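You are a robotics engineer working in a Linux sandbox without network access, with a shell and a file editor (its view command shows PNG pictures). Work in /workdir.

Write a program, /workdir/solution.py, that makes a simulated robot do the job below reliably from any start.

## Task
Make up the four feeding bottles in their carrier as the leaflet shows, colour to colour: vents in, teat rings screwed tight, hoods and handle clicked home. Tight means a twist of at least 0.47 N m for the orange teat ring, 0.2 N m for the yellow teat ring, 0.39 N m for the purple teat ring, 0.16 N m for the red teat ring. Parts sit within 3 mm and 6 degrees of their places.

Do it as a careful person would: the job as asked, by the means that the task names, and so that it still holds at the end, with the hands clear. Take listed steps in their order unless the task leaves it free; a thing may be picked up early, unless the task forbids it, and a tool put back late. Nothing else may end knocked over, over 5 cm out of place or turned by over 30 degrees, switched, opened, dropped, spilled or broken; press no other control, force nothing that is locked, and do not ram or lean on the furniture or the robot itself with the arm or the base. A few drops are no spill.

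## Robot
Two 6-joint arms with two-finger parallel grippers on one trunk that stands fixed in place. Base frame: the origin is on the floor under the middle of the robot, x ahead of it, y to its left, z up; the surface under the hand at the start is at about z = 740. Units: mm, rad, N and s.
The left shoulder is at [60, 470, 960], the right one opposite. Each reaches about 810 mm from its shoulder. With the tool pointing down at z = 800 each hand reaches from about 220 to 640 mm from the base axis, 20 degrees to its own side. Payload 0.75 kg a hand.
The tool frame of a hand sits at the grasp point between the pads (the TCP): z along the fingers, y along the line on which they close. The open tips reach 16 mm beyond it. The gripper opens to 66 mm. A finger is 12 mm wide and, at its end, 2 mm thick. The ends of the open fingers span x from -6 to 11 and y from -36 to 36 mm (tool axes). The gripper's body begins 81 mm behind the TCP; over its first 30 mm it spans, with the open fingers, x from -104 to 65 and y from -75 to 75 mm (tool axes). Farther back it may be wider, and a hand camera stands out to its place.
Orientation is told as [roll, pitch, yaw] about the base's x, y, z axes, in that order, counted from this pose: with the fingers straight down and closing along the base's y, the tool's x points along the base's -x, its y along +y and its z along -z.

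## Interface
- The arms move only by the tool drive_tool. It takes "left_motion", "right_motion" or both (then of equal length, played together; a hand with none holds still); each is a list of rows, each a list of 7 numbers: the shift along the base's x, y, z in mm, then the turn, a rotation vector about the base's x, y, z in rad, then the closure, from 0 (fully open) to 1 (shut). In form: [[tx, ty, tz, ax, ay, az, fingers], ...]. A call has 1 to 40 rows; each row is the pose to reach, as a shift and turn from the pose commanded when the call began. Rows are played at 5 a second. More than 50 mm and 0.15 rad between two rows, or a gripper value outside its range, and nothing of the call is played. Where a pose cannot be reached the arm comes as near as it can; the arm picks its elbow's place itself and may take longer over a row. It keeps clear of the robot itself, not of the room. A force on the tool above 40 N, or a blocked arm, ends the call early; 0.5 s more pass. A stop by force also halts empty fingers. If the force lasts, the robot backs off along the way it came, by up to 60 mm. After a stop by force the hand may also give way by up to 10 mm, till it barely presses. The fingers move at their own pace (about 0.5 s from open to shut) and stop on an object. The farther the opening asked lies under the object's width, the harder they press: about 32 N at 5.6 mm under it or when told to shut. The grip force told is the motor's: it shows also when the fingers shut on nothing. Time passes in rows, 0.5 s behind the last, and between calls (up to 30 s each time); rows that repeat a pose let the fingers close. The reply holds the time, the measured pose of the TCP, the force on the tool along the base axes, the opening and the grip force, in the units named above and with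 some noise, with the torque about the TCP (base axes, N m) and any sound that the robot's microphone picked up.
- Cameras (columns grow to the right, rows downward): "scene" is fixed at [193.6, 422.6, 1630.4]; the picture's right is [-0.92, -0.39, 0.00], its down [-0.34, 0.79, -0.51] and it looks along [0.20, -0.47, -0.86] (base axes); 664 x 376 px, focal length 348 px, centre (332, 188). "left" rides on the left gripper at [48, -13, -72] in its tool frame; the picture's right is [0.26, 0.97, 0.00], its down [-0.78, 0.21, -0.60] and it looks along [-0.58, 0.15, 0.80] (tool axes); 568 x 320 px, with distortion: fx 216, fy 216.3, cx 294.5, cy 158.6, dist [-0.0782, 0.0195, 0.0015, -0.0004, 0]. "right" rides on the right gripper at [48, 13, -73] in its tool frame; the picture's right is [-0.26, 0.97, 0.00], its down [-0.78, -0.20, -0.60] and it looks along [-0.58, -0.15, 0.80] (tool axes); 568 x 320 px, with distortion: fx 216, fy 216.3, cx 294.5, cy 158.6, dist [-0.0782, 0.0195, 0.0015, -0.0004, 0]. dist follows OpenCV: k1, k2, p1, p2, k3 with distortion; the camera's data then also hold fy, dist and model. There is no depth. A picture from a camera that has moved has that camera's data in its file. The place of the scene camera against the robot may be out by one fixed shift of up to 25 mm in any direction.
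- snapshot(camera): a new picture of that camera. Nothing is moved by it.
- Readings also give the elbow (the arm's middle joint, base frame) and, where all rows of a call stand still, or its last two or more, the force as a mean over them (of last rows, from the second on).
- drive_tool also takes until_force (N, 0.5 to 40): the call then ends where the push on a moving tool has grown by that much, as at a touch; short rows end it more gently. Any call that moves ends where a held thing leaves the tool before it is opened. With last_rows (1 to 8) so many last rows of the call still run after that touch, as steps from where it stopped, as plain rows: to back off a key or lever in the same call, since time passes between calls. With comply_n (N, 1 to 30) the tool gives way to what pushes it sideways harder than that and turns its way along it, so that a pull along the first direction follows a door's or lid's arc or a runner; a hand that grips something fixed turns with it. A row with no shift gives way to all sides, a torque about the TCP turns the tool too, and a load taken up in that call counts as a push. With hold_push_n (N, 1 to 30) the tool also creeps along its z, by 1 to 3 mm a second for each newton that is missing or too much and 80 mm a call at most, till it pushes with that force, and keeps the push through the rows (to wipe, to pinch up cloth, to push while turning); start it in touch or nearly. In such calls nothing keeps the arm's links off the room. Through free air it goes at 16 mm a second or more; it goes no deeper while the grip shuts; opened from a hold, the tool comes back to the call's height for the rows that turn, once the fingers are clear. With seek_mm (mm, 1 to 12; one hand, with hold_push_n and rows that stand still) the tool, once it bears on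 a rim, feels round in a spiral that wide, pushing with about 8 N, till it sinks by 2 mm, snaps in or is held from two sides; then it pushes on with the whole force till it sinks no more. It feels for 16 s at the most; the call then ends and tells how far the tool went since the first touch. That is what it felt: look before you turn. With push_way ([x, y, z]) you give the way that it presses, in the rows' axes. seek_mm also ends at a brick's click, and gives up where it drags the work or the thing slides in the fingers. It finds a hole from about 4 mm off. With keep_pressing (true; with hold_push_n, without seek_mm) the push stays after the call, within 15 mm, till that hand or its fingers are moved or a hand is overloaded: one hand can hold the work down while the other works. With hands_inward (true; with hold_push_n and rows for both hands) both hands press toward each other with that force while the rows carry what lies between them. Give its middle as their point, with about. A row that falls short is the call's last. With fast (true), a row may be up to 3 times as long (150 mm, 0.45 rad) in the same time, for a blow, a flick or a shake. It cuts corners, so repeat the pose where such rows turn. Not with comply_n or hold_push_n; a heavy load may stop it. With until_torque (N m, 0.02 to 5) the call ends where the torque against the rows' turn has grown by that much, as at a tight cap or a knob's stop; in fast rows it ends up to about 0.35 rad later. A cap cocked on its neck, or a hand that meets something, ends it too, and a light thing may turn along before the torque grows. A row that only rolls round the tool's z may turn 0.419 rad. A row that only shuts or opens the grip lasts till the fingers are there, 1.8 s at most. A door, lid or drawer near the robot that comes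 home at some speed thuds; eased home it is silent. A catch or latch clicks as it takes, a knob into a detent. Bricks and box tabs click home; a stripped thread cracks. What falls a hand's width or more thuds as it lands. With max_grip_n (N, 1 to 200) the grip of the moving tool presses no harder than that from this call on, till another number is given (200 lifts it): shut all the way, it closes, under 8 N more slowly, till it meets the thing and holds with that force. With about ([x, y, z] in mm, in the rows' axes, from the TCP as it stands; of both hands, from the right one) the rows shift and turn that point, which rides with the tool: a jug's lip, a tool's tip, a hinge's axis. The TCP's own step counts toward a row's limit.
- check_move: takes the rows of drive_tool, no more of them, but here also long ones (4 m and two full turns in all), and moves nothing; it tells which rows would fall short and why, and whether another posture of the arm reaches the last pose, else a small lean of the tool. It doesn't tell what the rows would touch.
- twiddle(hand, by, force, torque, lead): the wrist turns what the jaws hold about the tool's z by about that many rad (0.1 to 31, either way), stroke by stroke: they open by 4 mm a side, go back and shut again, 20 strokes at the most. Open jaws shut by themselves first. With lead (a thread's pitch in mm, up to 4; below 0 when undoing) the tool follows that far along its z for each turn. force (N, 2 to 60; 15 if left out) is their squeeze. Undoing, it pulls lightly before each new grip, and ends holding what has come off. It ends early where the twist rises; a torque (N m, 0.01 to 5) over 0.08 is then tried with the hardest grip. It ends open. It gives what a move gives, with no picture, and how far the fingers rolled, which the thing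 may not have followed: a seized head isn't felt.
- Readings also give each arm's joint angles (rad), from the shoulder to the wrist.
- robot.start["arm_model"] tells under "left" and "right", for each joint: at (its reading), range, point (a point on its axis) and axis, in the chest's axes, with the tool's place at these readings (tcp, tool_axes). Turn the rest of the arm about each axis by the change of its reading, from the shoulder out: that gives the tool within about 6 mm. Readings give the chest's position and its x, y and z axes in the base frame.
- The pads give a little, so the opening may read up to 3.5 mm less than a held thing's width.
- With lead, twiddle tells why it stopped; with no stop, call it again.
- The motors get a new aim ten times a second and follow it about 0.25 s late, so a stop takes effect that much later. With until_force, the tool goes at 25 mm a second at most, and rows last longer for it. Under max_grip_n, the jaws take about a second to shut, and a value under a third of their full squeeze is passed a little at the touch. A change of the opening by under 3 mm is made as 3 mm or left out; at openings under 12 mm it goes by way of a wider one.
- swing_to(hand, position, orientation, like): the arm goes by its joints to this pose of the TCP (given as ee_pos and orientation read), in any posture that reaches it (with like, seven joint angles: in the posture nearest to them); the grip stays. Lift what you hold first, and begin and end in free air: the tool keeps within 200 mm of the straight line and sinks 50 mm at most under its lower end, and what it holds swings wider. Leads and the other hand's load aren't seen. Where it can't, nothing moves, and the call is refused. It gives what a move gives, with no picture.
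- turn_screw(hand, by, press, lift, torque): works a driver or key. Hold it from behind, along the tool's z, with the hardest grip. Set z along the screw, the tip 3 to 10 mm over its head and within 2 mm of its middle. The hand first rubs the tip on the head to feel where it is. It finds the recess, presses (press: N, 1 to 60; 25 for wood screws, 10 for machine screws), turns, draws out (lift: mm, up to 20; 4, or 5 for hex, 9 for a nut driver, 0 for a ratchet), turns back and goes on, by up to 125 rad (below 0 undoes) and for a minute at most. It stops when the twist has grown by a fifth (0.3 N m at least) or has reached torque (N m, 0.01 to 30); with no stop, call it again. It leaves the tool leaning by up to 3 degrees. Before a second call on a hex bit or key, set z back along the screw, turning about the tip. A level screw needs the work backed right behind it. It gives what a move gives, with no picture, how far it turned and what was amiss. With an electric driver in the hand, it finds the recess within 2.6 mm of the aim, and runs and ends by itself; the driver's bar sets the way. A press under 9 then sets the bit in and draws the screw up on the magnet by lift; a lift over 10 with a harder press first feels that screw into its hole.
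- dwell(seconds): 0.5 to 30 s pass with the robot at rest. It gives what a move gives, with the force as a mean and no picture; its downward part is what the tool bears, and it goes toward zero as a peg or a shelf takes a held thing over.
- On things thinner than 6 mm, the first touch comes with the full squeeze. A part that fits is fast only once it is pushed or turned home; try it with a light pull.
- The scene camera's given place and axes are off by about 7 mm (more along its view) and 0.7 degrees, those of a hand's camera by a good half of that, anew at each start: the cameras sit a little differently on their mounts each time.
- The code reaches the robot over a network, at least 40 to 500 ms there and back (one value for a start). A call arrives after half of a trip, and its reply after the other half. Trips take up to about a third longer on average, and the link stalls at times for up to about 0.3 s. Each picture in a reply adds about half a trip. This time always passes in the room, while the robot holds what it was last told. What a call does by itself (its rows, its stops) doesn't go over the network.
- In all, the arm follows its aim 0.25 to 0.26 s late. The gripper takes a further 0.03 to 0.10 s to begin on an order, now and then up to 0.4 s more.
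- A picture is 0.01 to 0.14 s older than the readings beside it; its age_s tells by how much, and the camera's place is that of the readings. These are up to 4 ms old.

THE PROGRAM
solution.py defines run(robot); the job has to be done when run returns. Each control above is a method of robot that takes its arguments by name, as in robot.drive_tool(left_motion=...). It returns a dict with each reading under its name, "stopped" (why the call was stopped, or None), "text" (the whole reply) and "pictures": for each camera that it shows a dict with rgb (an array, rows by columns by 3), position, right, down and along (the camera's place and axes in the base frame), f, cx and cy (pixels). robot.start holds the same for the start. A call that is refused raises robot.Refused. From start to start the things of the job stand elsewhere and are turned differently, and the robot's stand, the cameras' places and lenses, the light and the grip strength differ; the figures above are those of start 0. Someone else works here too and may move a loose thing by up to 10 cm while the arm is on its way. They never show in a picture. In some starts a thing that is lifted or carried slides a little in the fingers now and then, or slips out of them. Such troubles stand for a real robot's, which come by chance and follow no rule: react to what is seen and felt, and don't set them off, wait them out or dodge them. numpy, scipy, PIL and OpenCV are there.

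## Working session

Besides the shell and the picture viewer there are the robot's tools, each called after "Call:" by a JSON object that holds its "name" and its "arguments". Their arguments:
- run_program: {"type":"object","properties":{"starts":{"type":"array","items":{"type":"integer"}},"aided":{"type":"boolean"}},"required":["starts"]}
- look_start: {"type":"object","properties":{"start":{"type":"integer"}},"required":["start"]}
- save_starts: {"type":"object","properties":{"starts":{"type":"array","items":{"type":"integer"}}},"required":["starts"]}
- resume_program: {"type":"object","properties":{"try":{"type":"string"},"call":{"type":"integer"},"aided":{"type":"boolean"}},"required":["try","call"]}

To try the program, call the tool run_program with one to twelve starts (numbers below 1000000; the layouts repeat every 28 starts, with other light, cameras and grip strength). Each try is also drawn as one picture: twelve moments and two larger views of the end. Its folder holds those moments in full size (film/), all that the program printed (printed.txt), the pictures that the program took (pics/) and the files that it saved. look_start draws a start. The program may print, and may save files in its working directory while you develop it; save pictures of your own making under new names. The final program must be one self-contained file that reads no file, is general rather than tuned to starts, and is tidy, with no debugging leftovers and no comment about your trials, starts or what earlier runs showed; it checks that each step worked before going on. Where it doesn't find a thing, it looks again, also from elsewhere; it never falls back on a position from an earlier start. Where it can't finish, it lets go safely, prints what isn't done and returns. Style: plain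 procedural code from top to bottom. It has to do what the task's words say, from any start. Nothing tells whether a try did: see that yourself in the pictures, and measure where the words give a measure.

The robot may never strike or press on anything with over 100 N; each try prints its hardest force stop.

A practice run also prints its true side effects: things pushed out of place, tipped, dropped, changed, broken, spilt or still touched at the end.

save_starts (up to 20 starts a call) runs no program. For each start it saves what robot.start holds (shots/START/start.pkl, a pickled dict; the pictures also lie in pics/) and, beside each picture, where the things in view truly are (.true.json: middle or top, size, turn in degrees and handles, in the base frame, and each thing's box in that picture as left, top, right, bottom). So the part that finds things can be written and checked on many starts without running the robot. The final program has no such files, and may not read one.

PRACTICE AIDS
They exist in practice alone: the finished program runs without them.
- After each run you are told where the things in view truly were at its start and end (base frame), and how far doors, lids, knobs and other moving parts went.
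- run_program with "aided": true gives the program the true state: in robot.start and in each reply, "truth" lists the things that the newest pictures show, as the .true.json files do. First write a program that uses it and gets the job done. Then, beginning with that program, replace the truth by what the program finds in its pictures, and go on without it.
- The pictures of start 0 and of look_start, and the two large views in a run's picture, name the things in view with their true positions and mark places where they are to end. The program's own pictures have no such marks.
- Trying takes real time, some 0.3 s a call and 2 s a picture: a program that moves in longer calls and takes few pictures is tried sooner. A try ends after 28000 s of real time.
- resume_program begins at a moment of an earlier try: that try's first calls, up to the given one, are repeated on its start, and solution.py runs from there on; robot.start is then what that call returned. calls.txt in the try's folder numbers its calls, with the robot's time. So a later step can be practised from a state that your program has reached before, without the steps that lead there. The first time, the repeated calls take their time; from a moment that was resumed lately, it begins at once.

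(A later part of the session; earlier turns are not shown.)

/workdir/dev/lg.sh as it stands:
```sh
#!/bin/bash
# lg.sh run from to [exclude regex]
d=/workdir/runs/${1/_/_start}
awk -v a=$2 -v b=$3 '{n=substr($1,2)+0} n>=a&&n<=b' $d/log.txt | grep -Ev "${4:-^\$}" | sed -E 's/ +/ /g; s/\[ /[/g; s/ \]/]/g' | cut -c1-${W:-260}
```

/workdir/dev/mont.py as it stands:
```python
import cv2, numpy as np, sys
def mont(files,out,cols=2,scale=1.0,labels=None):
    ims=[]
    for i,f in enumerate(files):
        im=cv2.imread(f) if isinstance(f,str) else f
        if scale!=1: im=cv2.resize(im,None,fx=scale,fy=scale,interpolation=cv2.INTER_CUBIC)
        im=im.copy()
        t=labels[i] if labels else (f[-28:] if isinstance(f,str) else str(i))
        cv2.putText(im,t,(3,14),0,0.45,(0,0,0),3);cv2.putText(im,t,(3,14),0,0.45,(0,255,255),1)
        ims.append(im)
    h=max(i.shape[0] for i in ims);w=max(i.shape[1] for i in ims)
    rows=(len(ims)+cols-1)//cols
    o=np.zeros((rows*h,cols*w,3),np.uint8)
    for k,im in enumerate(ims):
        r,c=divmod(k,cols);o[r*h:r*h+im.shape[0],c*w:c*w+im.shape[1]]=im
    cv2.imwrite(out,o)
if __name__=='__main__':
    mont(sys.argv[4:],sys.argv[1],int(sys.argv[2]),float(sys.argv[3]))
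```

```bash
cd /workdir; cat dev/dbg.py dev/tail.py dev/x14.py dev/x11.py; cat dev/p4_find.py
```

```text
# ---- dev only
import pickle, time, os, sys, functools
np.set_printoptions(precision=1,suppress=True,linewidth=220)
cv2.setNumThreads(1)
class Abort(Exception): pass
class Spy:
    def __init__(s,r): s.r=r; s.start=r.start; s.Refused=r.Refused; s.n=0; s.truth=r.start.get('truth'); s.t=0
    def __getattr__(s,name):
        def f(**k):
            if s.t>LIMIT[0] or LIMIT[1]<0: checkpoint('abort'); raise Abort()
            try: r=getattr(s.r,name)(**k); s.n+=1
            except s.Refused as e: s.n+=1; say('!! REFUSED',name,str(e)[:300]); raise
            if 'time_s' in r: s.t=r['time_s']
            if name=='snapshot': s.truth=r.get('truth'); s.pic=r['pictures']
            else:
                extra=[l for l in r['text'].split('\n') if l and not l.startswith(('left_','right_','chest','time_s','left joints','right joints',' stops so','stops so'))]
                if extra or name!='drive_tool': say('!!',name[:5],*[e[:330] for e in extra])
            return r
        return f
DEPTH=[0]; LIMIT=[3000,12]
def say(*a): print(f"[{S['robot'].n} {S['robot'].t:.0f}]"+' '*DEPTH[0],*a,file=open('log.txt','a'))
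def brief(h,tag=''):
    r=S['reply']; T=tool(h)
    say(f"{tag} p={T[:3,3]} F={np.array(r.get(h+'_mean force',r[h+'_ft_force']))} T={r[h+'_torque']} op={r[h+'_opening']} gf={r[h+'_grip_force']}")
def state(): return {k:v for k,v in S.items() if k not in('robot',)}
def checkpoint(name):
    d=state(); d={**d,**{h:{k:v for k,v in S[h].items() if k!='rays'} for h in HANDS}}
    pickle.dump((d,S['robot'].n),open(f"ck_{S['robot'].n}_{name}.pkl",'wb'))
def restore(robot,path):
    if not path.endswith('pkl'): import glob; path=glob.glob('/workdir/runs/%s/ck_%s_*.pkl'%tuple(path.split(':')))[0]
    d,n=pickle.load(open(path,'rb')); S.clear(); S.update(d); S['robot']=robot; robot.n=n
    if 'left_ee_pos' in robot.start: take_readings(robot.start)
TRUE={'carrier':('bottle carrier',18),'bottle':('banded',56),'ring':('teat ring',28.5),'hood':('hood',24),'vent':('vent',37.2),'handle':('handle',97)}
FIT=[np.zeros(3)]
def matches():
    for t in S['things']:
        if t['kind'] not in TRUE: continue
        key,h=TRUE[t['kind']]; T=where(t); c=apply(T,(0,0,h))
        cand=[u for u in S['robot'].truth or [] if key in u['name'] and (t['colour'] is None or t['colour'] in u['name'])]
        u=min(cand,key=lambda u:norm(c-u['centre'])) if cand else None
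        if u and t['kind']=='vent' and norm(c-u['centre'])>30 and not t['shown']: u=None
        yield t,T,c,u
def errors():
    out=[]; M=list(matches()); A=lambda c:np.array([[1,0,-c[1]/300],[0,1,(c[0]-450)/300]])
    good=[(A(c),(c-u['centre'])[:2]) for t,T,c,u in M if u and t['on'] is None and t['support']>.5 and t['kind']!='vent' and norm(c-u['centre'])<20]
    if good:
        J=np.concatenate([g[0] for g in good]+[np.eye(3)*.7]); r=np.concatenate([g[1] for g in good]+[FIT[0]*.7]); FIT[0]=np.linalg.lstsq(J,r,rcond=None)[0]
    for t,T,c,u in M:
        e=''
        if u:
            d=c-u['centre']-np.r_[A(c)@FIT[0],0]; dt=np.degrees(angle(T[:3,2],UP))-u['tilt']
            if norm(d)>2.2 or abs(dt)>3 or t['on'] in HANDS: e='(%d,%d,%d|%d)'%(*np.round(d),round(dt))
        if (t['shown'] and t['support']<.5) or t['lost'] or (e and (t['on'] in HANDS or t['support']>0 or norm(d)>6)):
            out.append((t['colour'] or '')[:1]+t['kind'][0].upper()+('a' if t['kind']=='handle' else '')+('*' if t['on'] in HANDS else '')+('!' if t['lost'] else '')+'%d'%min(9,t['support']*10)+e)
    return 'ok%d '%sum(t['support']>=.5 for t in S['things'])+' '.join(out)
def short(a):
    if isinstance(a,dict): return a.get('name','{}')
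    if isinstance(a,np.ndarray): return str(a[:3,3]) if a.shape==(4,4) else str(a) if a.size<7 else 'arr'
    if isinstance(a,(tuple,list)): return '('+','.join(short(x) for x in a[:4])+')'
    if callable(a): return 'fn'
    return '%.2f'%a if isinstance(a,float) else str(a)
def trace(name,before=True,ck=False):
    f=globals()[name]
    def g(*a,**k):
        if ck and DEPTH[0]<=ck-1: checkpoint(name)
        if before: say(name,*[short(x) for x in a])
        DEPTH[0]+=1; t=time.process_time()
        try: r=f(*a,**k)
        finally: DEPTH[0]-=1
        if r is False or r is None and name in('route','viewpoint'): LIMIT[1]-=name!='viewpoint'; say(name,'FAILED',*([] if before else [short(x) for x in a]))
        return r
    globals()[name]=g
_look=look
def look(hand):
    t=time.process_time(); before=pickle.dumps({**state(),**{h:{k:v for k,v in S[h].items() if k!='rays'} for h in HANDS}}); v=_look(hand)
    p=dict(S['robot'].pic[hand]); p['rgb']=cv2.imencode('.png',p['rgb'])[1]
    os.makedirs('looks',exist_ok=True); pickle.dump((hand,p,before,S['robot'].truth),open(f"looks/{S['robot'].n}.pkl",'wb'))
    say('look',hand[0],'%.1fs'%(time.process_time()-t),errors()); return v
_settle=settle
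def settle(hand,T,*a,**k):
    d0=twist(tool(hand),T); n=S['robot'].n; _settle(hand,T,*a,**k); d=twist(tool(hand),T)
    if norm(d[:3])>1.3: say('settle',d0[:3],'->',d,S['robot'].n-n)
for _n in('route','viewpoint'): trace(_n,False)
for _n in('seat_bottle','fit_vent','screw_ring','click_hood','click_handle'):
    if _n in globals(): trace(_n,True,1)
for _n in('pick','place','rest','confirm','press'): trace(_n)
for _n in('hover','aim_at','travel','take','make_room'): trace(_n,False)
_lower=lower
def lower(hand,aim,height,*a):
    r=_lower(hand,aim,height,*a); say('lower %.0f'%height,twist(aim(height),tool(hand))[:3],np.array(S['reply'][hand+'_ft_force']),r); return r
_set_grip=set_grip
def set_grip(hand,o,**k):
    r=_set_grip(hand,o,**k)
    if o==0: say('shut',hand[0],S['reply'][hand+'_opening'],S['reply'][hand+'_grip_force'])
    return r
_pick=pick
def pick(hand,thing,grip,az):
    g=grips_of(thing)[grip]; say('grip h%.0f tilt %.0f flip %d'%(g[0],np.degrees(g[4]),g[5])); return _pick(hand,thing,grip,az)
_confirm=confirm
def confirm(thing,seat,hand):
    global put
    p=put
    def q(t,*a): say('seen at',t['pose'][:3,3]-seat[:3,3],t['pose'][:2,2]*57); return p(t,*a)
    put=lambda t,*a:(q if t is thing and sys._getframe(1).f_code.co_name=='confirm' else p)(t,*a)
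    try: return _confirm(thing,seat,hand)
    finally: put=p

_run=run
def run(robot):
    try: _run(robot)
    except Abort: print('ABORT')
    except Exception:
        import traceback; open('trace.txt','w').write(traceback.format_exc()); print(traceback.format_exc()[-500:]); checkpoint('crash')
def run(robot):
    robot=Spy(robot); restore(robot,'024_start25:106'); LIMIT[:]=[560,5]
    print(screw_on('red')); print(click_hood('red')); print(click_handle()); rest('left'); rest('right'); checkpoint('end')
def run(robot):
    robot=Spy(robot); begin(robot); LIMIT[:]=[600,5]; ok=survey(); checkpoint('surveyed'); print('survey',ok)
    c={'25':'red','3':'orange','26':'yellow','0':'purple'}[os.getcwd().split('start')[-1]]
    for f in (seat_bottle,fit_vent,screw_ring,click_hood):
        ok=ok and f(c); print(c,ok,robot.t)
    print(click_handle())
    rest('left'); rest('right')
    checkpoint('end'); print(time.process_time())


# ---------------------------------------------------------------- finding things

# How a thing can come to rest: the tilt of its axis and the height of its foot over the floor.
RESTS = {'socket': [(0, -4)], 'bottle': [(0, 0), (1.571, 24.8)], 'vent': [(0, 0), (1.39, 5)], 'ring': [(0, 0), (1.85, 23)],
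         'hood': [(0, 0), (3.142, 48), (1.65, 22.5)], 'handle': [(0, 0), (1.571, 8)]}
IN_HAND = np.array([2.0, 0.4, 2.0, 0.6, 2.5, 0.6])


def upright(thing):
    return where(thing)[2, 2] > 0.95


def doubt(thing, xy):
    """How unsure the pose of a loose thing is when its place is known to xy."""
    if thing['kind'] == 'handle' or not upright(thing):
        tilt = 1.5 if upright(thing) else 6.0
        return np.array([xy, xy, tilt / 2, tilt, tilt, min(xy, 15) + 3])
    return standing(xy, xy * 0.6 if thing['kind'] == 'carrier' else 0.0)


def refit(view, thing, pose, sigma):
    """Tries a new pose for a thing, which is kept if the picture bears it out."""
    saved, P, on, supports = save_state(), S['P'].copy(), thing['on'], [(t['support'], t['shown']) for t in S['things']]
    put(thing, on if on in HANDS else None, pose, np.zeros(6))
    loosen(thing, sigma if np.ndim(sigma) else doubt(thing, sigma))
    absorb(view, family(thing))
    if max(t['support'] for t in family(thing)) > 0.55:
        thing['lost'] = False
        return True
    S['P'], thing['on'] = P, on
    set_state(saved, np.zeros(len(P)))
    for t, (support, shown) in zip(S['things'], supports):
        t['support'], t['shown'] = support, shown
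    return False


def best_rest(view, blob, kind, colour, shade, anyhow):
    """The pose at which a kind of thing best explains a patch of colour, and how well."""
    pieces = shape(kind, colour)
    tinted = pieces[0]['profile'][np.nonzero(pieces[0]['shades'] == shade)[0][:, None] + (0, 1)].reshape(-1, 2)
    middle = apply(pieces[0]['place'], (0, 0, np.average(tinted[:, 1], weights=tinted[:, 0] + 1)))
    centre = np.argwhere(blob).mean(0)[::-1] * STRIDE
    reach = 4 + 0.25 * STRIDE * np.ptp(np.argwhere(blob), axis=0).max()
    best = (0.0, None)
    for tilt, height in RESTS[kind][:None if anyhow or kind == 'vent' else 1]:
        for yaw in np.arange(0, 6.28, 0.262) if 0 < tilt < 3 else np.arange(0, 3.14, 0.262) if kind == 'handle' else [0.0]:
            R = rot_z(yaw) @ rot_y(tilt)
            level, uv = TRAY + height + R[2] @ middle, centre
            for _ in range(3):
                pose = frame(on_level(view, uv, level) - R @ middle, R)
                mask = render(view, [(None, part, pose @ part['place']) for part in pieces])[1] == shade
                if not 0.3 < (mask * view['open']).sum() / blob.sum() < 3:
                    break
                score, shift, share = match_mask(view, mask, shade, reach)
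                uv = uv + shift
                if share > 0.6 and score > best[0]:
                    best = (score, frame(on_level(view, uv, level) - R @ middle, R))
                if norm(shift) < 5 or score < 0.4:
                    break
    return best


def on_a_tray(view, point):
    if 'trays' not in view:
        view['trays'] = np.zeros(view['open'].shape, np.uint8)
        green = cv2.morphologyEx(np.uint8(view['small'][SHADES.index('green')] > 0.5), cv2.MORPH_CLOSE, np.ones((5, 5), np.uint8))
        for contour in cv2.findContours(green, cv2.RETR_EXTERNAL, cv2.CHAIN_APPROX_SIMPLE)[0]:
            if cv2.contourArea(contour) > 400:
                cv2.fillConvexPoly(view['trays'], cv2.convexHull(contour), 1)
    return sample(view['trays'].astype(np.float32), pixels(view, point[None]) / STRIDE)[0] > 0.3


def wanted_kinds(colour):
    """The kinds of thing of a colour whose place isn't known."""
    counts = {'vent': 4, 'handle': 1} if colour is None else {'bottle': 1, 'ring': 1, 'hood': 1}
    kinds = [kind for kind, n in counts.items() if sum(not t['lost'] for t in things(kind, colour)) < n]
    return kinds + ['socket'] * (colour is not None and all(t['lost'] for t in things('carrier')))


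def carrier_pose(sockets):
    """The pose of the carrier that fits at least three of the sockets found."""
    best = (2, None)
    for colour, a in sockets:
        for other, b in sockets:
            if other != colour:
                d, e = b - a, np.subtract(SOCKETS[other], SOCKETS[colour])
                R = rot_z(np.arctan2(d[1], d[0]) - np.arctan2(e[1], e[0]))
                pose = frame((a + b) / 2 - R @ np.r_[SOCKETS[colour] + e / 2, 0], R)
                best = max(best, (len({c for c, p in sockets if norm(apply(pose, (*SOCKETS[c], 0)) - p) < 14}), pose), key=lambda o: o[0])
    return best[1]


def enter(view, kind, colour, pose):
    """Takes up a thing that was found, as a new one or as the lost one."""
    lost = [t for t in things(kind, colour) if t['lost']]
    if lost:
        return refit(view, min(lost, key=lambda t: norm(where(t)[:3, 3] - pose[:3, 3])), pose, 12.0)
    thing = add_thing(kind, colour, pose, np.zeros(6))
    if not refit(view, thing, pose, 12.0 if 'desk' in S else 40.0):
        drop_thing(thing)


def discover(view):
    """Looks for missing things among the patches of colour that nothing explains."""
    if not any(wanted_kinds(colour) for colour in COLOURS + (None,)):
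        return
    bodies = bodies_of([t for t in S['things'] if not t['lost']])
    shades = render(view, bodies)[1]
    sockets = []
    for shade, colour in enumerate(COLOURS + (None,)):
        explained = cv2.dilate(np.uint8(shades == shade), np.ones((5, 5), np.uint8))
        count, labels = cv2.connectedComponents(np.uint8(view['small'][shade] * view['open'] > 0.5) * (1 - explained))
        found = []
        for blob in (labels == k for k in range(1, count) if wanted_kinds(colour)):
            spot = on_level(view, np.argwhere(blob).mean(0)[::-1] * STRIDE, TRAY + 30)
            if blob.sum() >= 14 and 150 < spot[0] < 900 and abs(spot[1]) < 750:
                fits = [(*best_rest(view, blob, kind, colour, shade, 'desk' in S), kind) for kind in wanted_kinds(colour)]
                found.append(max(fits, key=lambda fit: fit[0]))
        for score, pose, kind in sorted((fit for fit in found if fit[0] > 0.5), key=lambda fit: -fit[0]):
            if kind == 'socket':
                sockets.append((colour, pose[:3, 3]))
            elif kind in wanted_kinds(colour):
                foot = apply(pose, (0, 0, 50 * (kind == 'vent')))
                if apply(inverse(S['desk']), foot)[0] < 230 if 'desk' in S else on_a_tray(view, foot):
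                    enter(view, kind, colour, pose)
    pose = carrier_pose(sockets)
    if pose is not None:
        enter(view, 'carrier', None, pose)


def look(hand):
    """Takes a picture with a hand's camera and brings all that it shows up to date."""
    view = make_view(hand, S['robot'].snapshot(camera=hand)['pictures'][hand])
    forget_posture(view)
    if S[hand]['mounted'] < 2 and view['opening'] > 63:
        S[hand]['mounted'] += calibrate_mount(view)
    for thing in S['things']:
        if thing['on'] is None or thing['on'] in HANDS:
            loosen(thing, 0.03 * doubt(thing, 5) if thing['on'] is None else 0.15 * IN_HAND)
    absorb(view, S['things'])
    for thing in S['things'][:]:
        support = max(t['support'] for t in family(thing))
        if support > 0.5:
            thing['lost'] = False
        elif thing['shown'] and support < 0.3 and thing['on'] is None:
            thing['lost'] = not (refit(view, thing, where(thing), 5.0) or refit(view, thing, where(thing), 35.0))
        elif thing['shown'] and support < 0.3 and thing['on'] in HANDS:
            any(refit(view, thing, where(thing), scale * IN_HAND) for scale in (2, 6))
    discover(view)
    return view
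```

```bash
cd /workdir; W=230 dev/lg.sh 025_25 106 400 settle
```

```text
[108 164] look r 0.5s ok12 rR*8(1,-1,0|-1) V8(1,0,1|3) rB*0(0,-1,-1|-1)
[109 164] look l 0.4s ok2 rR*6(1,-2,0|0) V0 rB*5(0,-1,-1|-2)
[111 168] look l 0.3s ok1 rR*4(0,-2,1|-1) V0 rB*6(1,-2,0|-1)
[112 168] look r 0.5s ok8 rR*9(0,-1,1|-1) V8(1,0,1|3) rB*4(0,0,0|-2)
[114 171] off [-0.4 1. 2.5 0.5 -0.1 0.4]
[115 174] landed [0.1 0.7 104.6] p=[459.9 -117.7 918.7] F=[2. 3.2 5.5] T=[-0.01, 0.13, -0.04] op=47.0 gf=32.5
[117 184] roll 2.80 rel [-0.4 1.4 100.7] p=[458.3 -117.8 913.1] F=[-5.2 -5.1 -0.9] T=[0.05, -0.04, 0.11] op=47.0 gf=33.1
[120 186] look r 0.5s ok6 rB*7(-1,-2,2|0)
[121 186] look l 0.4s ok0 rR2 rB*4(0,-2,1|0)
[121 186] ring 100.69210888589103 [-0.1 0.1 100.1] [-0.2 -0.1 57.]
[123 192] look r 0.4s ok6 rH4 pH3 V8(0,0,1|3) rB*5(0,-2,3|0)
[125 195] regrip off [0.1 -0.5 -1.2 -0.3 0.8 0.5]
[126 197] shut r 47.7 7.1
[127 206] !! drive stopped in row 28 (right hand): the torque grew by the amount asked; the commanded pose is now the measured one
[127 206] roll 0.72 rel [-2. -0.3 97.8] p=[457.2 -117. 904.5] F=[-4.7 -3. 0.3] T=[0.21, -0.07, -0.17] op=47.5 gf=6.3
[128 208] full grip p=[457.2 -116.9 904.5] F=[-1.5 -1. -0.] T=[-0.16, 0.02, -0.19] op=46.6 gf=32.6
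[129 209] cmd 0.743 q 0.719 left [-0.05, 0.0, -0.12] p=[456.8 -117.2 904.6] F=[-5.2 -5.1 0.] T=[0.23, -0.1, 0.19] op=46.6 gf=32.5
[130 210] cmd 0.768 q 0.745 left [0.03, 0.15, -0.12] p=[457.1 -117. 904.4] F=[-2.3 -2. 0.8] T=[0.16, -0.15, 0.17] op=46.6 gf=32.0
[131 212] cmd 0.793 q 0.766 left [-0.1, 0.01, -0.19] p=[457.3 -116.9 904.4] F=[0.6 -0. 0.7] T=[-0.13, 0.08, 0.3] op=46.6 gf=32.3
[132 213] cmd 0.818 q 0.794 left [-0.05, 0.13, -0.19] p=[457.1 -117.1 904.6] F=[-5.2 -4.8 0.1] T=[0.23, -0.13, 0.22] op=46.6 gf=32.6
[133 214] cmd 0.843 q 0.813 left [-0.05, -0.01, -0.17] p=[457.2 -116.9 904.6] F=[1.1 -0.1 0.8] T=[-0.11, 0.08, 0.3] op=46.6 gf=32.3
[134 216] cmd 0.868 q 0.833 left [-0.05, 0.02, -0.2] p=[457.3 -116.9 904.6] F=[0.8 0.1 0.8] T=[-0.13, 0.1, 0.27] op=46.6 gf=32.3
[135 217] cmd 0.893 q 0.866 left [-0.11, 0.08, -0.21] p=[457.1 -117. 904.6] F=[-4.5 -4.1 0.2] T=[0.22, -0.08, 0.3] op=46.8 gf=32.1
[136 218] cmd 0.918 q 0.885 left [-0.06, 0.02, -0.22] p=[457.2 -117. 904.6] F=[0.6 0.1 0.6] T=[-0.07, 0.06, 0.33] op=46.8 gf=32.3
[137 220] cmd 0.943 q 0.915 left [-0.02, 0.02, -0.23] p=[457.3 -116.9 904.6] F=[0.9 0.4 0.7] T=[-0.15, 0.09, 0.32] op=46.8 gf=32.9
[138 221] cmd 0.968 q 0.935 left [-0.09, 0.08, -0.24] p=[457. -117.1 904.6] F=[-4.3 -3.9 -0.1] T=[0.22, -0.09, 0.34] op=46.8 gf=32.7
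[139 223] cmd 0.993 q 0.962 left [-0.01, 0.01, -0.25] p=[457. -116.9 904.6] F=[1.3 0.6 0.7] T=[-0.11, 0.11, 0.34] op=46.8 gf=33.0
[140 224] cmd 1.018 q 0.988 left [-0.09, -0.03, -0.29] p=[457.1 -116.6 904.3] F=[3.3 2.8 1.9] T=[-0.13, 0.14, 0.38] op=46.8 gf=32.4
[141 225] cmd 1.043 q 1.016 left [-0.12, 0.11, -0.28] p=[456.8 -116.7 904.3] F=[-2.6 -2.2 -0.1] T=[0.17, -0.09, 0.33] op=46.8 gf=32.6
[142 227] cmd 1.068 q 1.040 left [-0.08, 0.12, -0.32] p=[456.8 -116.7 904.3] F=[0.2 0.4 1.] T=[0.25, -0.16, 0.33] op=46.6 gf=31.9
[143 228] cmd 1.053 q 1.040 left [0.06, -0.01, -0.17] p=[457.3 -116.4 904.4] F=[1.1 1.1 0.8] T=[-0.14, 0.21, 0.09] op=46.6 gf=31.9
[144 229] cmd 1.038 q 1.038 left [0.04, 0.11, 0.08] p=[456.9 -116.7 904.4] F=[-3.8 -2.4 0.3] T=[0.25, -0.16, -0.15] op=46.6 gf=31.8
[145 231] cmd 1.023 q 1.025 left [0.1, -0.05, 0.27] p=[457.6 -116.1 904.4] F=[0.9 1.7 0.5] T=[-0.19, 0.18, -0.36] op=46.6 gf=32.5
[146 232] cmd 1.008 q 1.014 left [0.05, 0.09, 0.25] p=[457.2 -116.4 904.6] F=[-4.5 -2.4 0.2] T=[0.16, -0.2, -0.37] op=46.6 gf=31.7
[147 234] cmd 0.993 q 0.991 left [0.09, 0.09, 0.27] p=[457.6 -116. 904.5] F=[-1.7 -0.4 0.3] T=[0.11, -0.2, -0.35] op=46.6 gf=32.4
[148 235] cmd 0.978 q 0.981 left [0.05, 0.09, 0.26] p=[457.5 -116.1 904.6] F=[-4. -2.5 -0.2] T=[0.14, -0.21, -0.33] op=46.6 gf=32.1
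[151 237] look r 0.3s ok10 rR9(-2,1,0|3) rB*8(1,-3,3|4)
[152 237] look l 0.2s ok0 rR1 rB*3(1,-3,4|3)
[152 237] ring 97.76016262322844 [-0.1 -0. 95.6] [0.1 -0.2 57.]
[153 240] rest right
[154 243] place left carrier [45. -45. 6.]
[156 246] look r 0.2s ok7 rR8(-2,0,2|2) rB*5(1,-3,3|2)
[158 248] look r 0.3s ok7 rR9(-3,-2,1|-3) rB*6(0,-4,2|-3)
[159 248] look l 0.3s ok1 rR3 rB*4(-1,-3,1|-1)
[163 253] look r 0.2s ok9 rR8(-2,-2,1|-1) rB*8(0,-3,2|-1)
[164 253] look l 0.2s ok2 rR3(-2,-2,0|0) rB*5(0,-2,1|0)
[168 260] lower 21 [0. -0.6 1.3] [-3.1 4.4 3.1] True
[169 261] lower -0 [-0. -0.9 2.8] [-3.2 3.6 4.] True
[172 265] confirm red bottle [45. -45. 6.] left
[173 265] look l 0.2s ok5 rR7(-1,-2,-1|1)
[174 265] look r 0.4s ok10 
[174 265] seen at [-1. 0.1 0.1] [0.1 0.2]
[174 265] click_hood red
[174 265] grip h14 tilt 0 flip 0
[174 265] pick right red hood 0 13
[176 272] look r 0.2s ok4 pH4
[180 276] look r 0.4s ok3 pH4
[184 282] shut r 40.5 31.8
[186 284] look r 0.7s ok2 rH*2 pH4
[186 284] place right red ring [0. 0. 13.]
[188 288] !! swing
[190 291] look l 0.3s ok9 rH*4
[192 295] look l 0.5s ok10 rH*3
[193 295] look r 0.4s ok8 rH*2
[197 300] look l 0.5s ok10 rH*3
[198 300] look r 0.8s ok8 rH*1
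[202 308] lower 35 [-0.4 -2.3 -3.1] [-0.6 -0.4 1.4] True
[203 309] lower 4 [1.4 0.6 2.7] [2.8 4.1 10.3] True
[206 313] confirm red hood [0. 0. 13.] right
[207 313] look r 0.5s ok10 
[208 313] look l 0.5s ok11 
[208 313] seen at [-0.4 -0. 4.5] [0.8 0.3]
[208 313] press red hood 48
[210 316] look r 0.4s ok9 
[214 323] press 4 tilt 0.0 [-0.1 -0.2 2.5] p=[391.9 -68.6 929.6] F=[-0.9 -1.4 0.9] T=[0.05, 0.0, 0.03] op=0.0 gf=23.0
[215 324] press 8 tilt 0.0 [-1.4 -2.2 -1.2] p=[390.6 -70.5 925.9] F=[-1.6 -2.2 4.5] T=[0.1, -0.07, 0.06] op=0.0 gf=23.0
[216 326] press 12 tilt 0.0 [-1.1 -1.1 -1.2] p=[390.9 -69.4 925.9] F=[0.6 0.3 8.5] T=[-0.06, 0.1, 0.01] op=0.0 gf=23.7
[217 328] press 16 tilt 0.0 [-1.4 -1.5 -1.4] p=[390.7 -69.8 925.7] F=[0.8 0.6 12.1] T=[-0.06, 0.02, 0.04] op=0.0 gf=23.3
[218 330] press 20 tilt 0.0 [-1.3 -1.8 -1.9] p=[390.8 -70.1 925.2] F=[-1.1 -0.9 16.4] T=[-0.11, 0.0, 0.01] op=0.0 gf=23.3
[219 332] !! drive heard: snap
[219 332] press 25 tilt 0.0 [-1.3 -2. -2.9] p=[390.8 -70.3 924.2] F=[-2.4 -2.9 19.1] T=[0.06, -0.05, 0.06] op=0.0 gf=22.9
[220 333] press 30 tilt 0.0 [-1.3 -2. -3.1] p=[390.8 -70.3 924.] F=[0.7 1.4 25.6] T=[-0.05, -0.03, 0.02] op=0.0 gf=23.2
[221 335] press 36 tilt 0.0 [-1.1 -2.1 -3.3] p=[391. -70.4 923.8] F=[1.2 2. 31.2] T=[-0.14, 0.07, 0.04] op=0.0 gf=23.1
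[225 340] look r 0.2s ok9 
[226 340] look l 0.5s ok12 
[226 340] pressed [-0. 0. 16.1] [0.1 0.1 57.]
[226 340] press FAILED
[226 340] click_hood FAILED
[226 340] click_handle
[226 340] grip h187 tilt 20 flip 1
[226 340] pick right handle 4 36
[228 344] look r 0.3s ok7 oR8(1,2,1|0) yH9(2,3,0|0) pH8(1,3,0|0) oH8(-5,-12,0|0) yR7(3,3,0|0) C9(-1,3,0|0)
[231 347] look r 0.3s ok6 oR8(1,2,0|0) yH9(2,3,0|0) oH7(-5,-12,0|0) yR8(3,3,0|0) C9(-1,3,0|0) yB0(-6,5,0|0) V0(-6,4,0|2) V0(-6,4,1|-1)
[234 352] shut r 14.9 33.1
[236 354] look r 0.4s ok7 yH9(2,3,0|0) pH8(0,4,0|0) oH5(-5,-12,0|0) yR8(3,2,0|0) pB0(-7,3,0|0) V0(-8,2,1|3) oB0(-7,4,0|0) yB0(-9,5,0|0) V0(-10,4,0|2) V0(-10,3,1|-1)
[236 354] place right carrier [0. 0. 6.]
[238 360] look l 0.7s ok12 
[239 360] look r 0.5s ok7 
[243 367] lower 21 [-1.3 -0.1 0.3] [8.2 7.4 0.3] True
[244 369] lower 4 [-0.4 -0.4 1.5] [-0.9 -1.1 1.8] True
[247 373] confirm handle [0. 0. 6.] right
[248 373] look r 0.3s ok10 
[249 373] look l 0.5s ok12 
[249 373] seen at [0.1 -0.2 3.9] [0.3 0.3]
[249 373] press handle 194
[251 379] look r 0.4s ok7 Ha4
[255 385] press 4 tilt 0.3 [1.3 -0.5 4.] p=[433.8 -19.9 966.2] F=[3.8 4. 7.6] T=[-0.1, 0.11, 0.07] op=0.0 gf=25.9
[256 387] press 8 tilt 0.3 [0.4 -1.2 3.9] p=[432.9 -20.6 966.2] F=[1.3 1.7 9.6] T=[0.06, -0.03, 0.06] op=0.0 gf=25.5
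[257 389] press 12 tilt 0.3 [-0.1 -1.6 3.5] p=[432.4 -21. 965.8] F=[0.1 -0.1 12.8] T=[0.07, -0.01, 0.03] op=0.0 gf=26.0
[258 390] press 16 tilt 0.3 [-1.1 -2.2 3.4] p=[431.4 -21.6 965.7] F=[2.2 3.3 16.8] T=[-0.1, -0.03, -0.01] op=0.0 gf=25.6
[259 392] !! drive heard: snap
[259 392] press 20 tilt 0.3 [-2.2 -3.5 2.5] p=[430.3 -22.9 964.8] F=[-0. -1.2 17.7] T=[0.07, -0.1, 0.0] op=0.0 gf=26.2
[260 394] press 25 tilt 0.3 [-2.1 -3.5 2.4] p=[430.4 -22.9 964.7] F=[1.3 0.3 23.5] T=[0.01, 0.01, 0.03] op=0.0 gf=26.3
[261 396] press 30 tilt 0.3 [-2.2 -3.6 2.3] p=[430.3 -23. 964.6] F=[4.9 4.8 29.4] T=[-0.15, 0.09, -0.01] op=0.0 gf=25.3
[262 397] press 36 tilt 0.3 [-2.3 -3.8 2.2] p=[430.2 -23.2 964.5] F=[4.7 5.1 34.7] T=[-0.08, 0.03, -0.02] op=0.0 gf=26.3
[266 402] look r 0.3s ok6 Ha4
[267 402] look l 0.5s ok12 
[267 402] pressed [-0.1 -0.2 9.9] [0.1 0.3 57.]
[267 402] press FAILED
[267 402] click_handle FAILED
[267 402] rest left
[268 406] rest right
```

```bash
cd /workdir; cat dev/dv.py; echo ------; cat dev/t26.py; echo ------; cat dev/t28.py; echo -----; ls runs/025_start25 | head -30; ls shots | head -40 | tr '\n' ' '; ls shots/0 shots/0/pics; grep -l crack runs/*/log.txt runs/*/printed.txt; grep -h -o "heard: .*" runs/*/log.txt runs/*/printed.txt | sort | uniq -c
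```

```text
# dev helpers: load the parts into this namespace
import os
os.environ['OMP_NUM_THREADS']='1';os.environ['OPENBLAS_NUM_THREADS']='1'
import glob,pickle,json,time,sys,types
for _f in sorted(glob.glob('/workdir/dev/p[0-9]_*.py')): exec(compile(open(_f).read(),_f,'exec'))
from mont import mont
cv2.setNumThreads(1)
np.set_printoptions(precision=2,suppress=True,linewidth=190)
def fake(start): return types.SimpleNamespace(start=start)
def overlay(view,s=1.15,some=None,hid=False):
    im=cv2.resize((np.clip(view['image'],0,1)[...,::-1]**.8*255).astype(np.uint8),None,fx=s,fy=s,interpolation=cv2.INTER_CUBIC)
    if hid:
        cs,_=cv2.findContours(cv2.resize(view['hidden'],im.shape[1::-1]).round().astype(np.uint8),cv2.RETR_LIST,cv2.CHAIN_APPROX_NONE); cv2.drawContours(im,cs,-1,(255,0,255),1)
    for thing,points,normal,inner in expected_edges(view,some or S['things']):
        uv=pixels(view,apply(where(thing),points)); f,good,free=find_edges(view,uv,normal,inner,2); r=((uv-f)*normal).sum(1)
        for a,e,g in zip(uv,r,good): cv2.circle(im,tuple(np.int32(((a+.5)*s-.5)*16)),11,(0,0,255) if not g else (0,255,0) if abs(e)<.7 else (255,255,255) if e>0 else (0,0,0),-1,cv2.LINE_AA,4)
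    return im

def run_dir(r): return glob.glob(f'/workdir/runs/{r}*')[0] if '_' not in r else '/workdir/runs/'+r.replace('_','_start').replace('startstart','start')
def load_look(r,n):
    hand,p,before,truth=pickle.load(open(f'{run_dir(r)}/looks/{n}.pkl','rb')); p['rgb']=cv2.imdecode(p['rgb'],1)
    S.clear(); S.update(pickle.loads(before)); S['robot']=types.SimpleNamespace(snapshot=lambda camera:dict(pictures={camera:p}),truth=truth,n=n,t=0); return hand,p
def load_ck(r,n):
    d,n=pickle.load(open(glob.glob(f'{run_dir(r)}/ck_{n}_*.pkl')[0],'rb')); S.clear(); S.update(d); S['robot']=types.SimpleNamespace(n=n,t=0,truth=None)
def relook(r,n,s=1.12,hid=False):
    hand,p=load_look(r,n); v=look(hand); im=overlay(v,s,hid=hid); cv2.putText(im,f'{n} {hand}',(4,14),0,.45,(255,255,255)); return v,im
def sheet(ims,cols=2,name='a'):
    h=max(i.shape[0] for i in ims); w=max(i.shape[1] for i in ims); ims=[np.pad(i,((0,h-i.shape[0]),(0,w-i.shape[1]),(0,0))) for i in ims]
    ims+= [ims[0]*0]*(-len(ims)%cols); cv2.imwrite(f'/workdir/v/{name}.png',np.vstack([np.hstack(ims[k:k+cols]) for k in range(0,len(ims),cols)]))
------
exec(open('/workdir/dev/dv.py').read())
load_ck('019_22',25)
def teleport(t,on,seat): put(t,on,where(on)@seat,standing(.5))
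def show(tag,t,on,seat):
    t0=time.time(); o={h:leaving_costs(h,t,where(on)@seat) for h in HANDS}; f={h:grip_costs(h,t,where(t)) for h in HANDS}
    c,h,g,a=best_grip({h:o[h]+f[h] for h in HANDS}); G=grips_of(t)[g]
    print(tag,t['name'],'%.1f'%c,h,G[0],round(np.degrees(G[4])),G[5],'pick %.1f place %.1f'%(f[h][g,a],o[h][g,a]),'%.1fs'%(time.time()-t0),end=' ')
    if c>9: t0=time.time(); d=best_detour(t,f,o); print('detour %.1f'%d[0],d[1:4],'%.1fs'%(time.time()-t0),end='')
    print(); teleport(t,on,seat)
for c in far_first(): show('B',the('bottle',c),the('carrier'),socket_seat(c))
for c,v in zip(far_first(),sorted(things('vent'),key=lambda t:not upright(t))): show('V%d'%upright(v),v,the('bottle',c),VENT_SEAT)
t0=time.time(); print(len(route('left',joints_for('left',grasp_pose(np.array([400,300,800.]),0,0),1))),time.time()-t0)
------
exec(open('/workdir/dev/dv.py').read())
import re
for r,n in (('020_25',None),('020_0',None),('020_22',390)):
    n=n or max(int(re.findall(r'ck_(\d+)_',f)[0]) for f in glob.glob(run_dir(r)+'/ck_*fit_vent.pkl'))
    load_ck(r,n)
    b=the('bottle','red'); ring=the('ring','red')
    t0=time.time(); o={h:first_grip(b,'left')(h) for h in HANDS}
    for c in COLOURS:
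        bb=the('bottle',c); f={h:grip_costs(h,bb,where(bb)) for h in HANDS}; print(c,best_grip({h:o[h]+f[h] for h in HANDS})[0],best_detour(bb,f,o)[:4],'ring',grip_costs('right',the('ring',c),where(the('ring',c)))[0].min())
    print(time.time()-t0)
    put(b,'left',tool('left')@inverse(grip_poses(b)[0,0]),IN_HAND); put(ring,'right',tool('right')@inverse(grip_poses(ring)[0,0]),IN_HAND)
    t0=time.time(); l,rr=station(b,ring); print(r,where(the('carrier'))[:3,3],l,rr,true_tool('left',l)[:3,[3,2]].T,true_tool('right',rr)[:3,3],time.time()-t0)
-----
calls.txt
ck_127_snug.pkl
ck_174_click_hood.pkl
ck_226_click_handle.pkl
ck_269_end.pkl
film
film.png
log.txt
looks
pics
printed.txt
solution.py
0 1 10 11 12 13 14 15 16 17 18 19 2 20 21 22 23 24 25 26 27 3 4 5 6 7 8 9 shots/0:
pics
start.pkl

shots/0/pics:
000_left.json
000_left.png
000_left.true.json
000_right.json
000_right.png
000_right.true.json
000_scene.json
000_scene.png
000_scene.true.json
      2 heard: snap
      1 heard: thud
      1 heard: thud, thud
```

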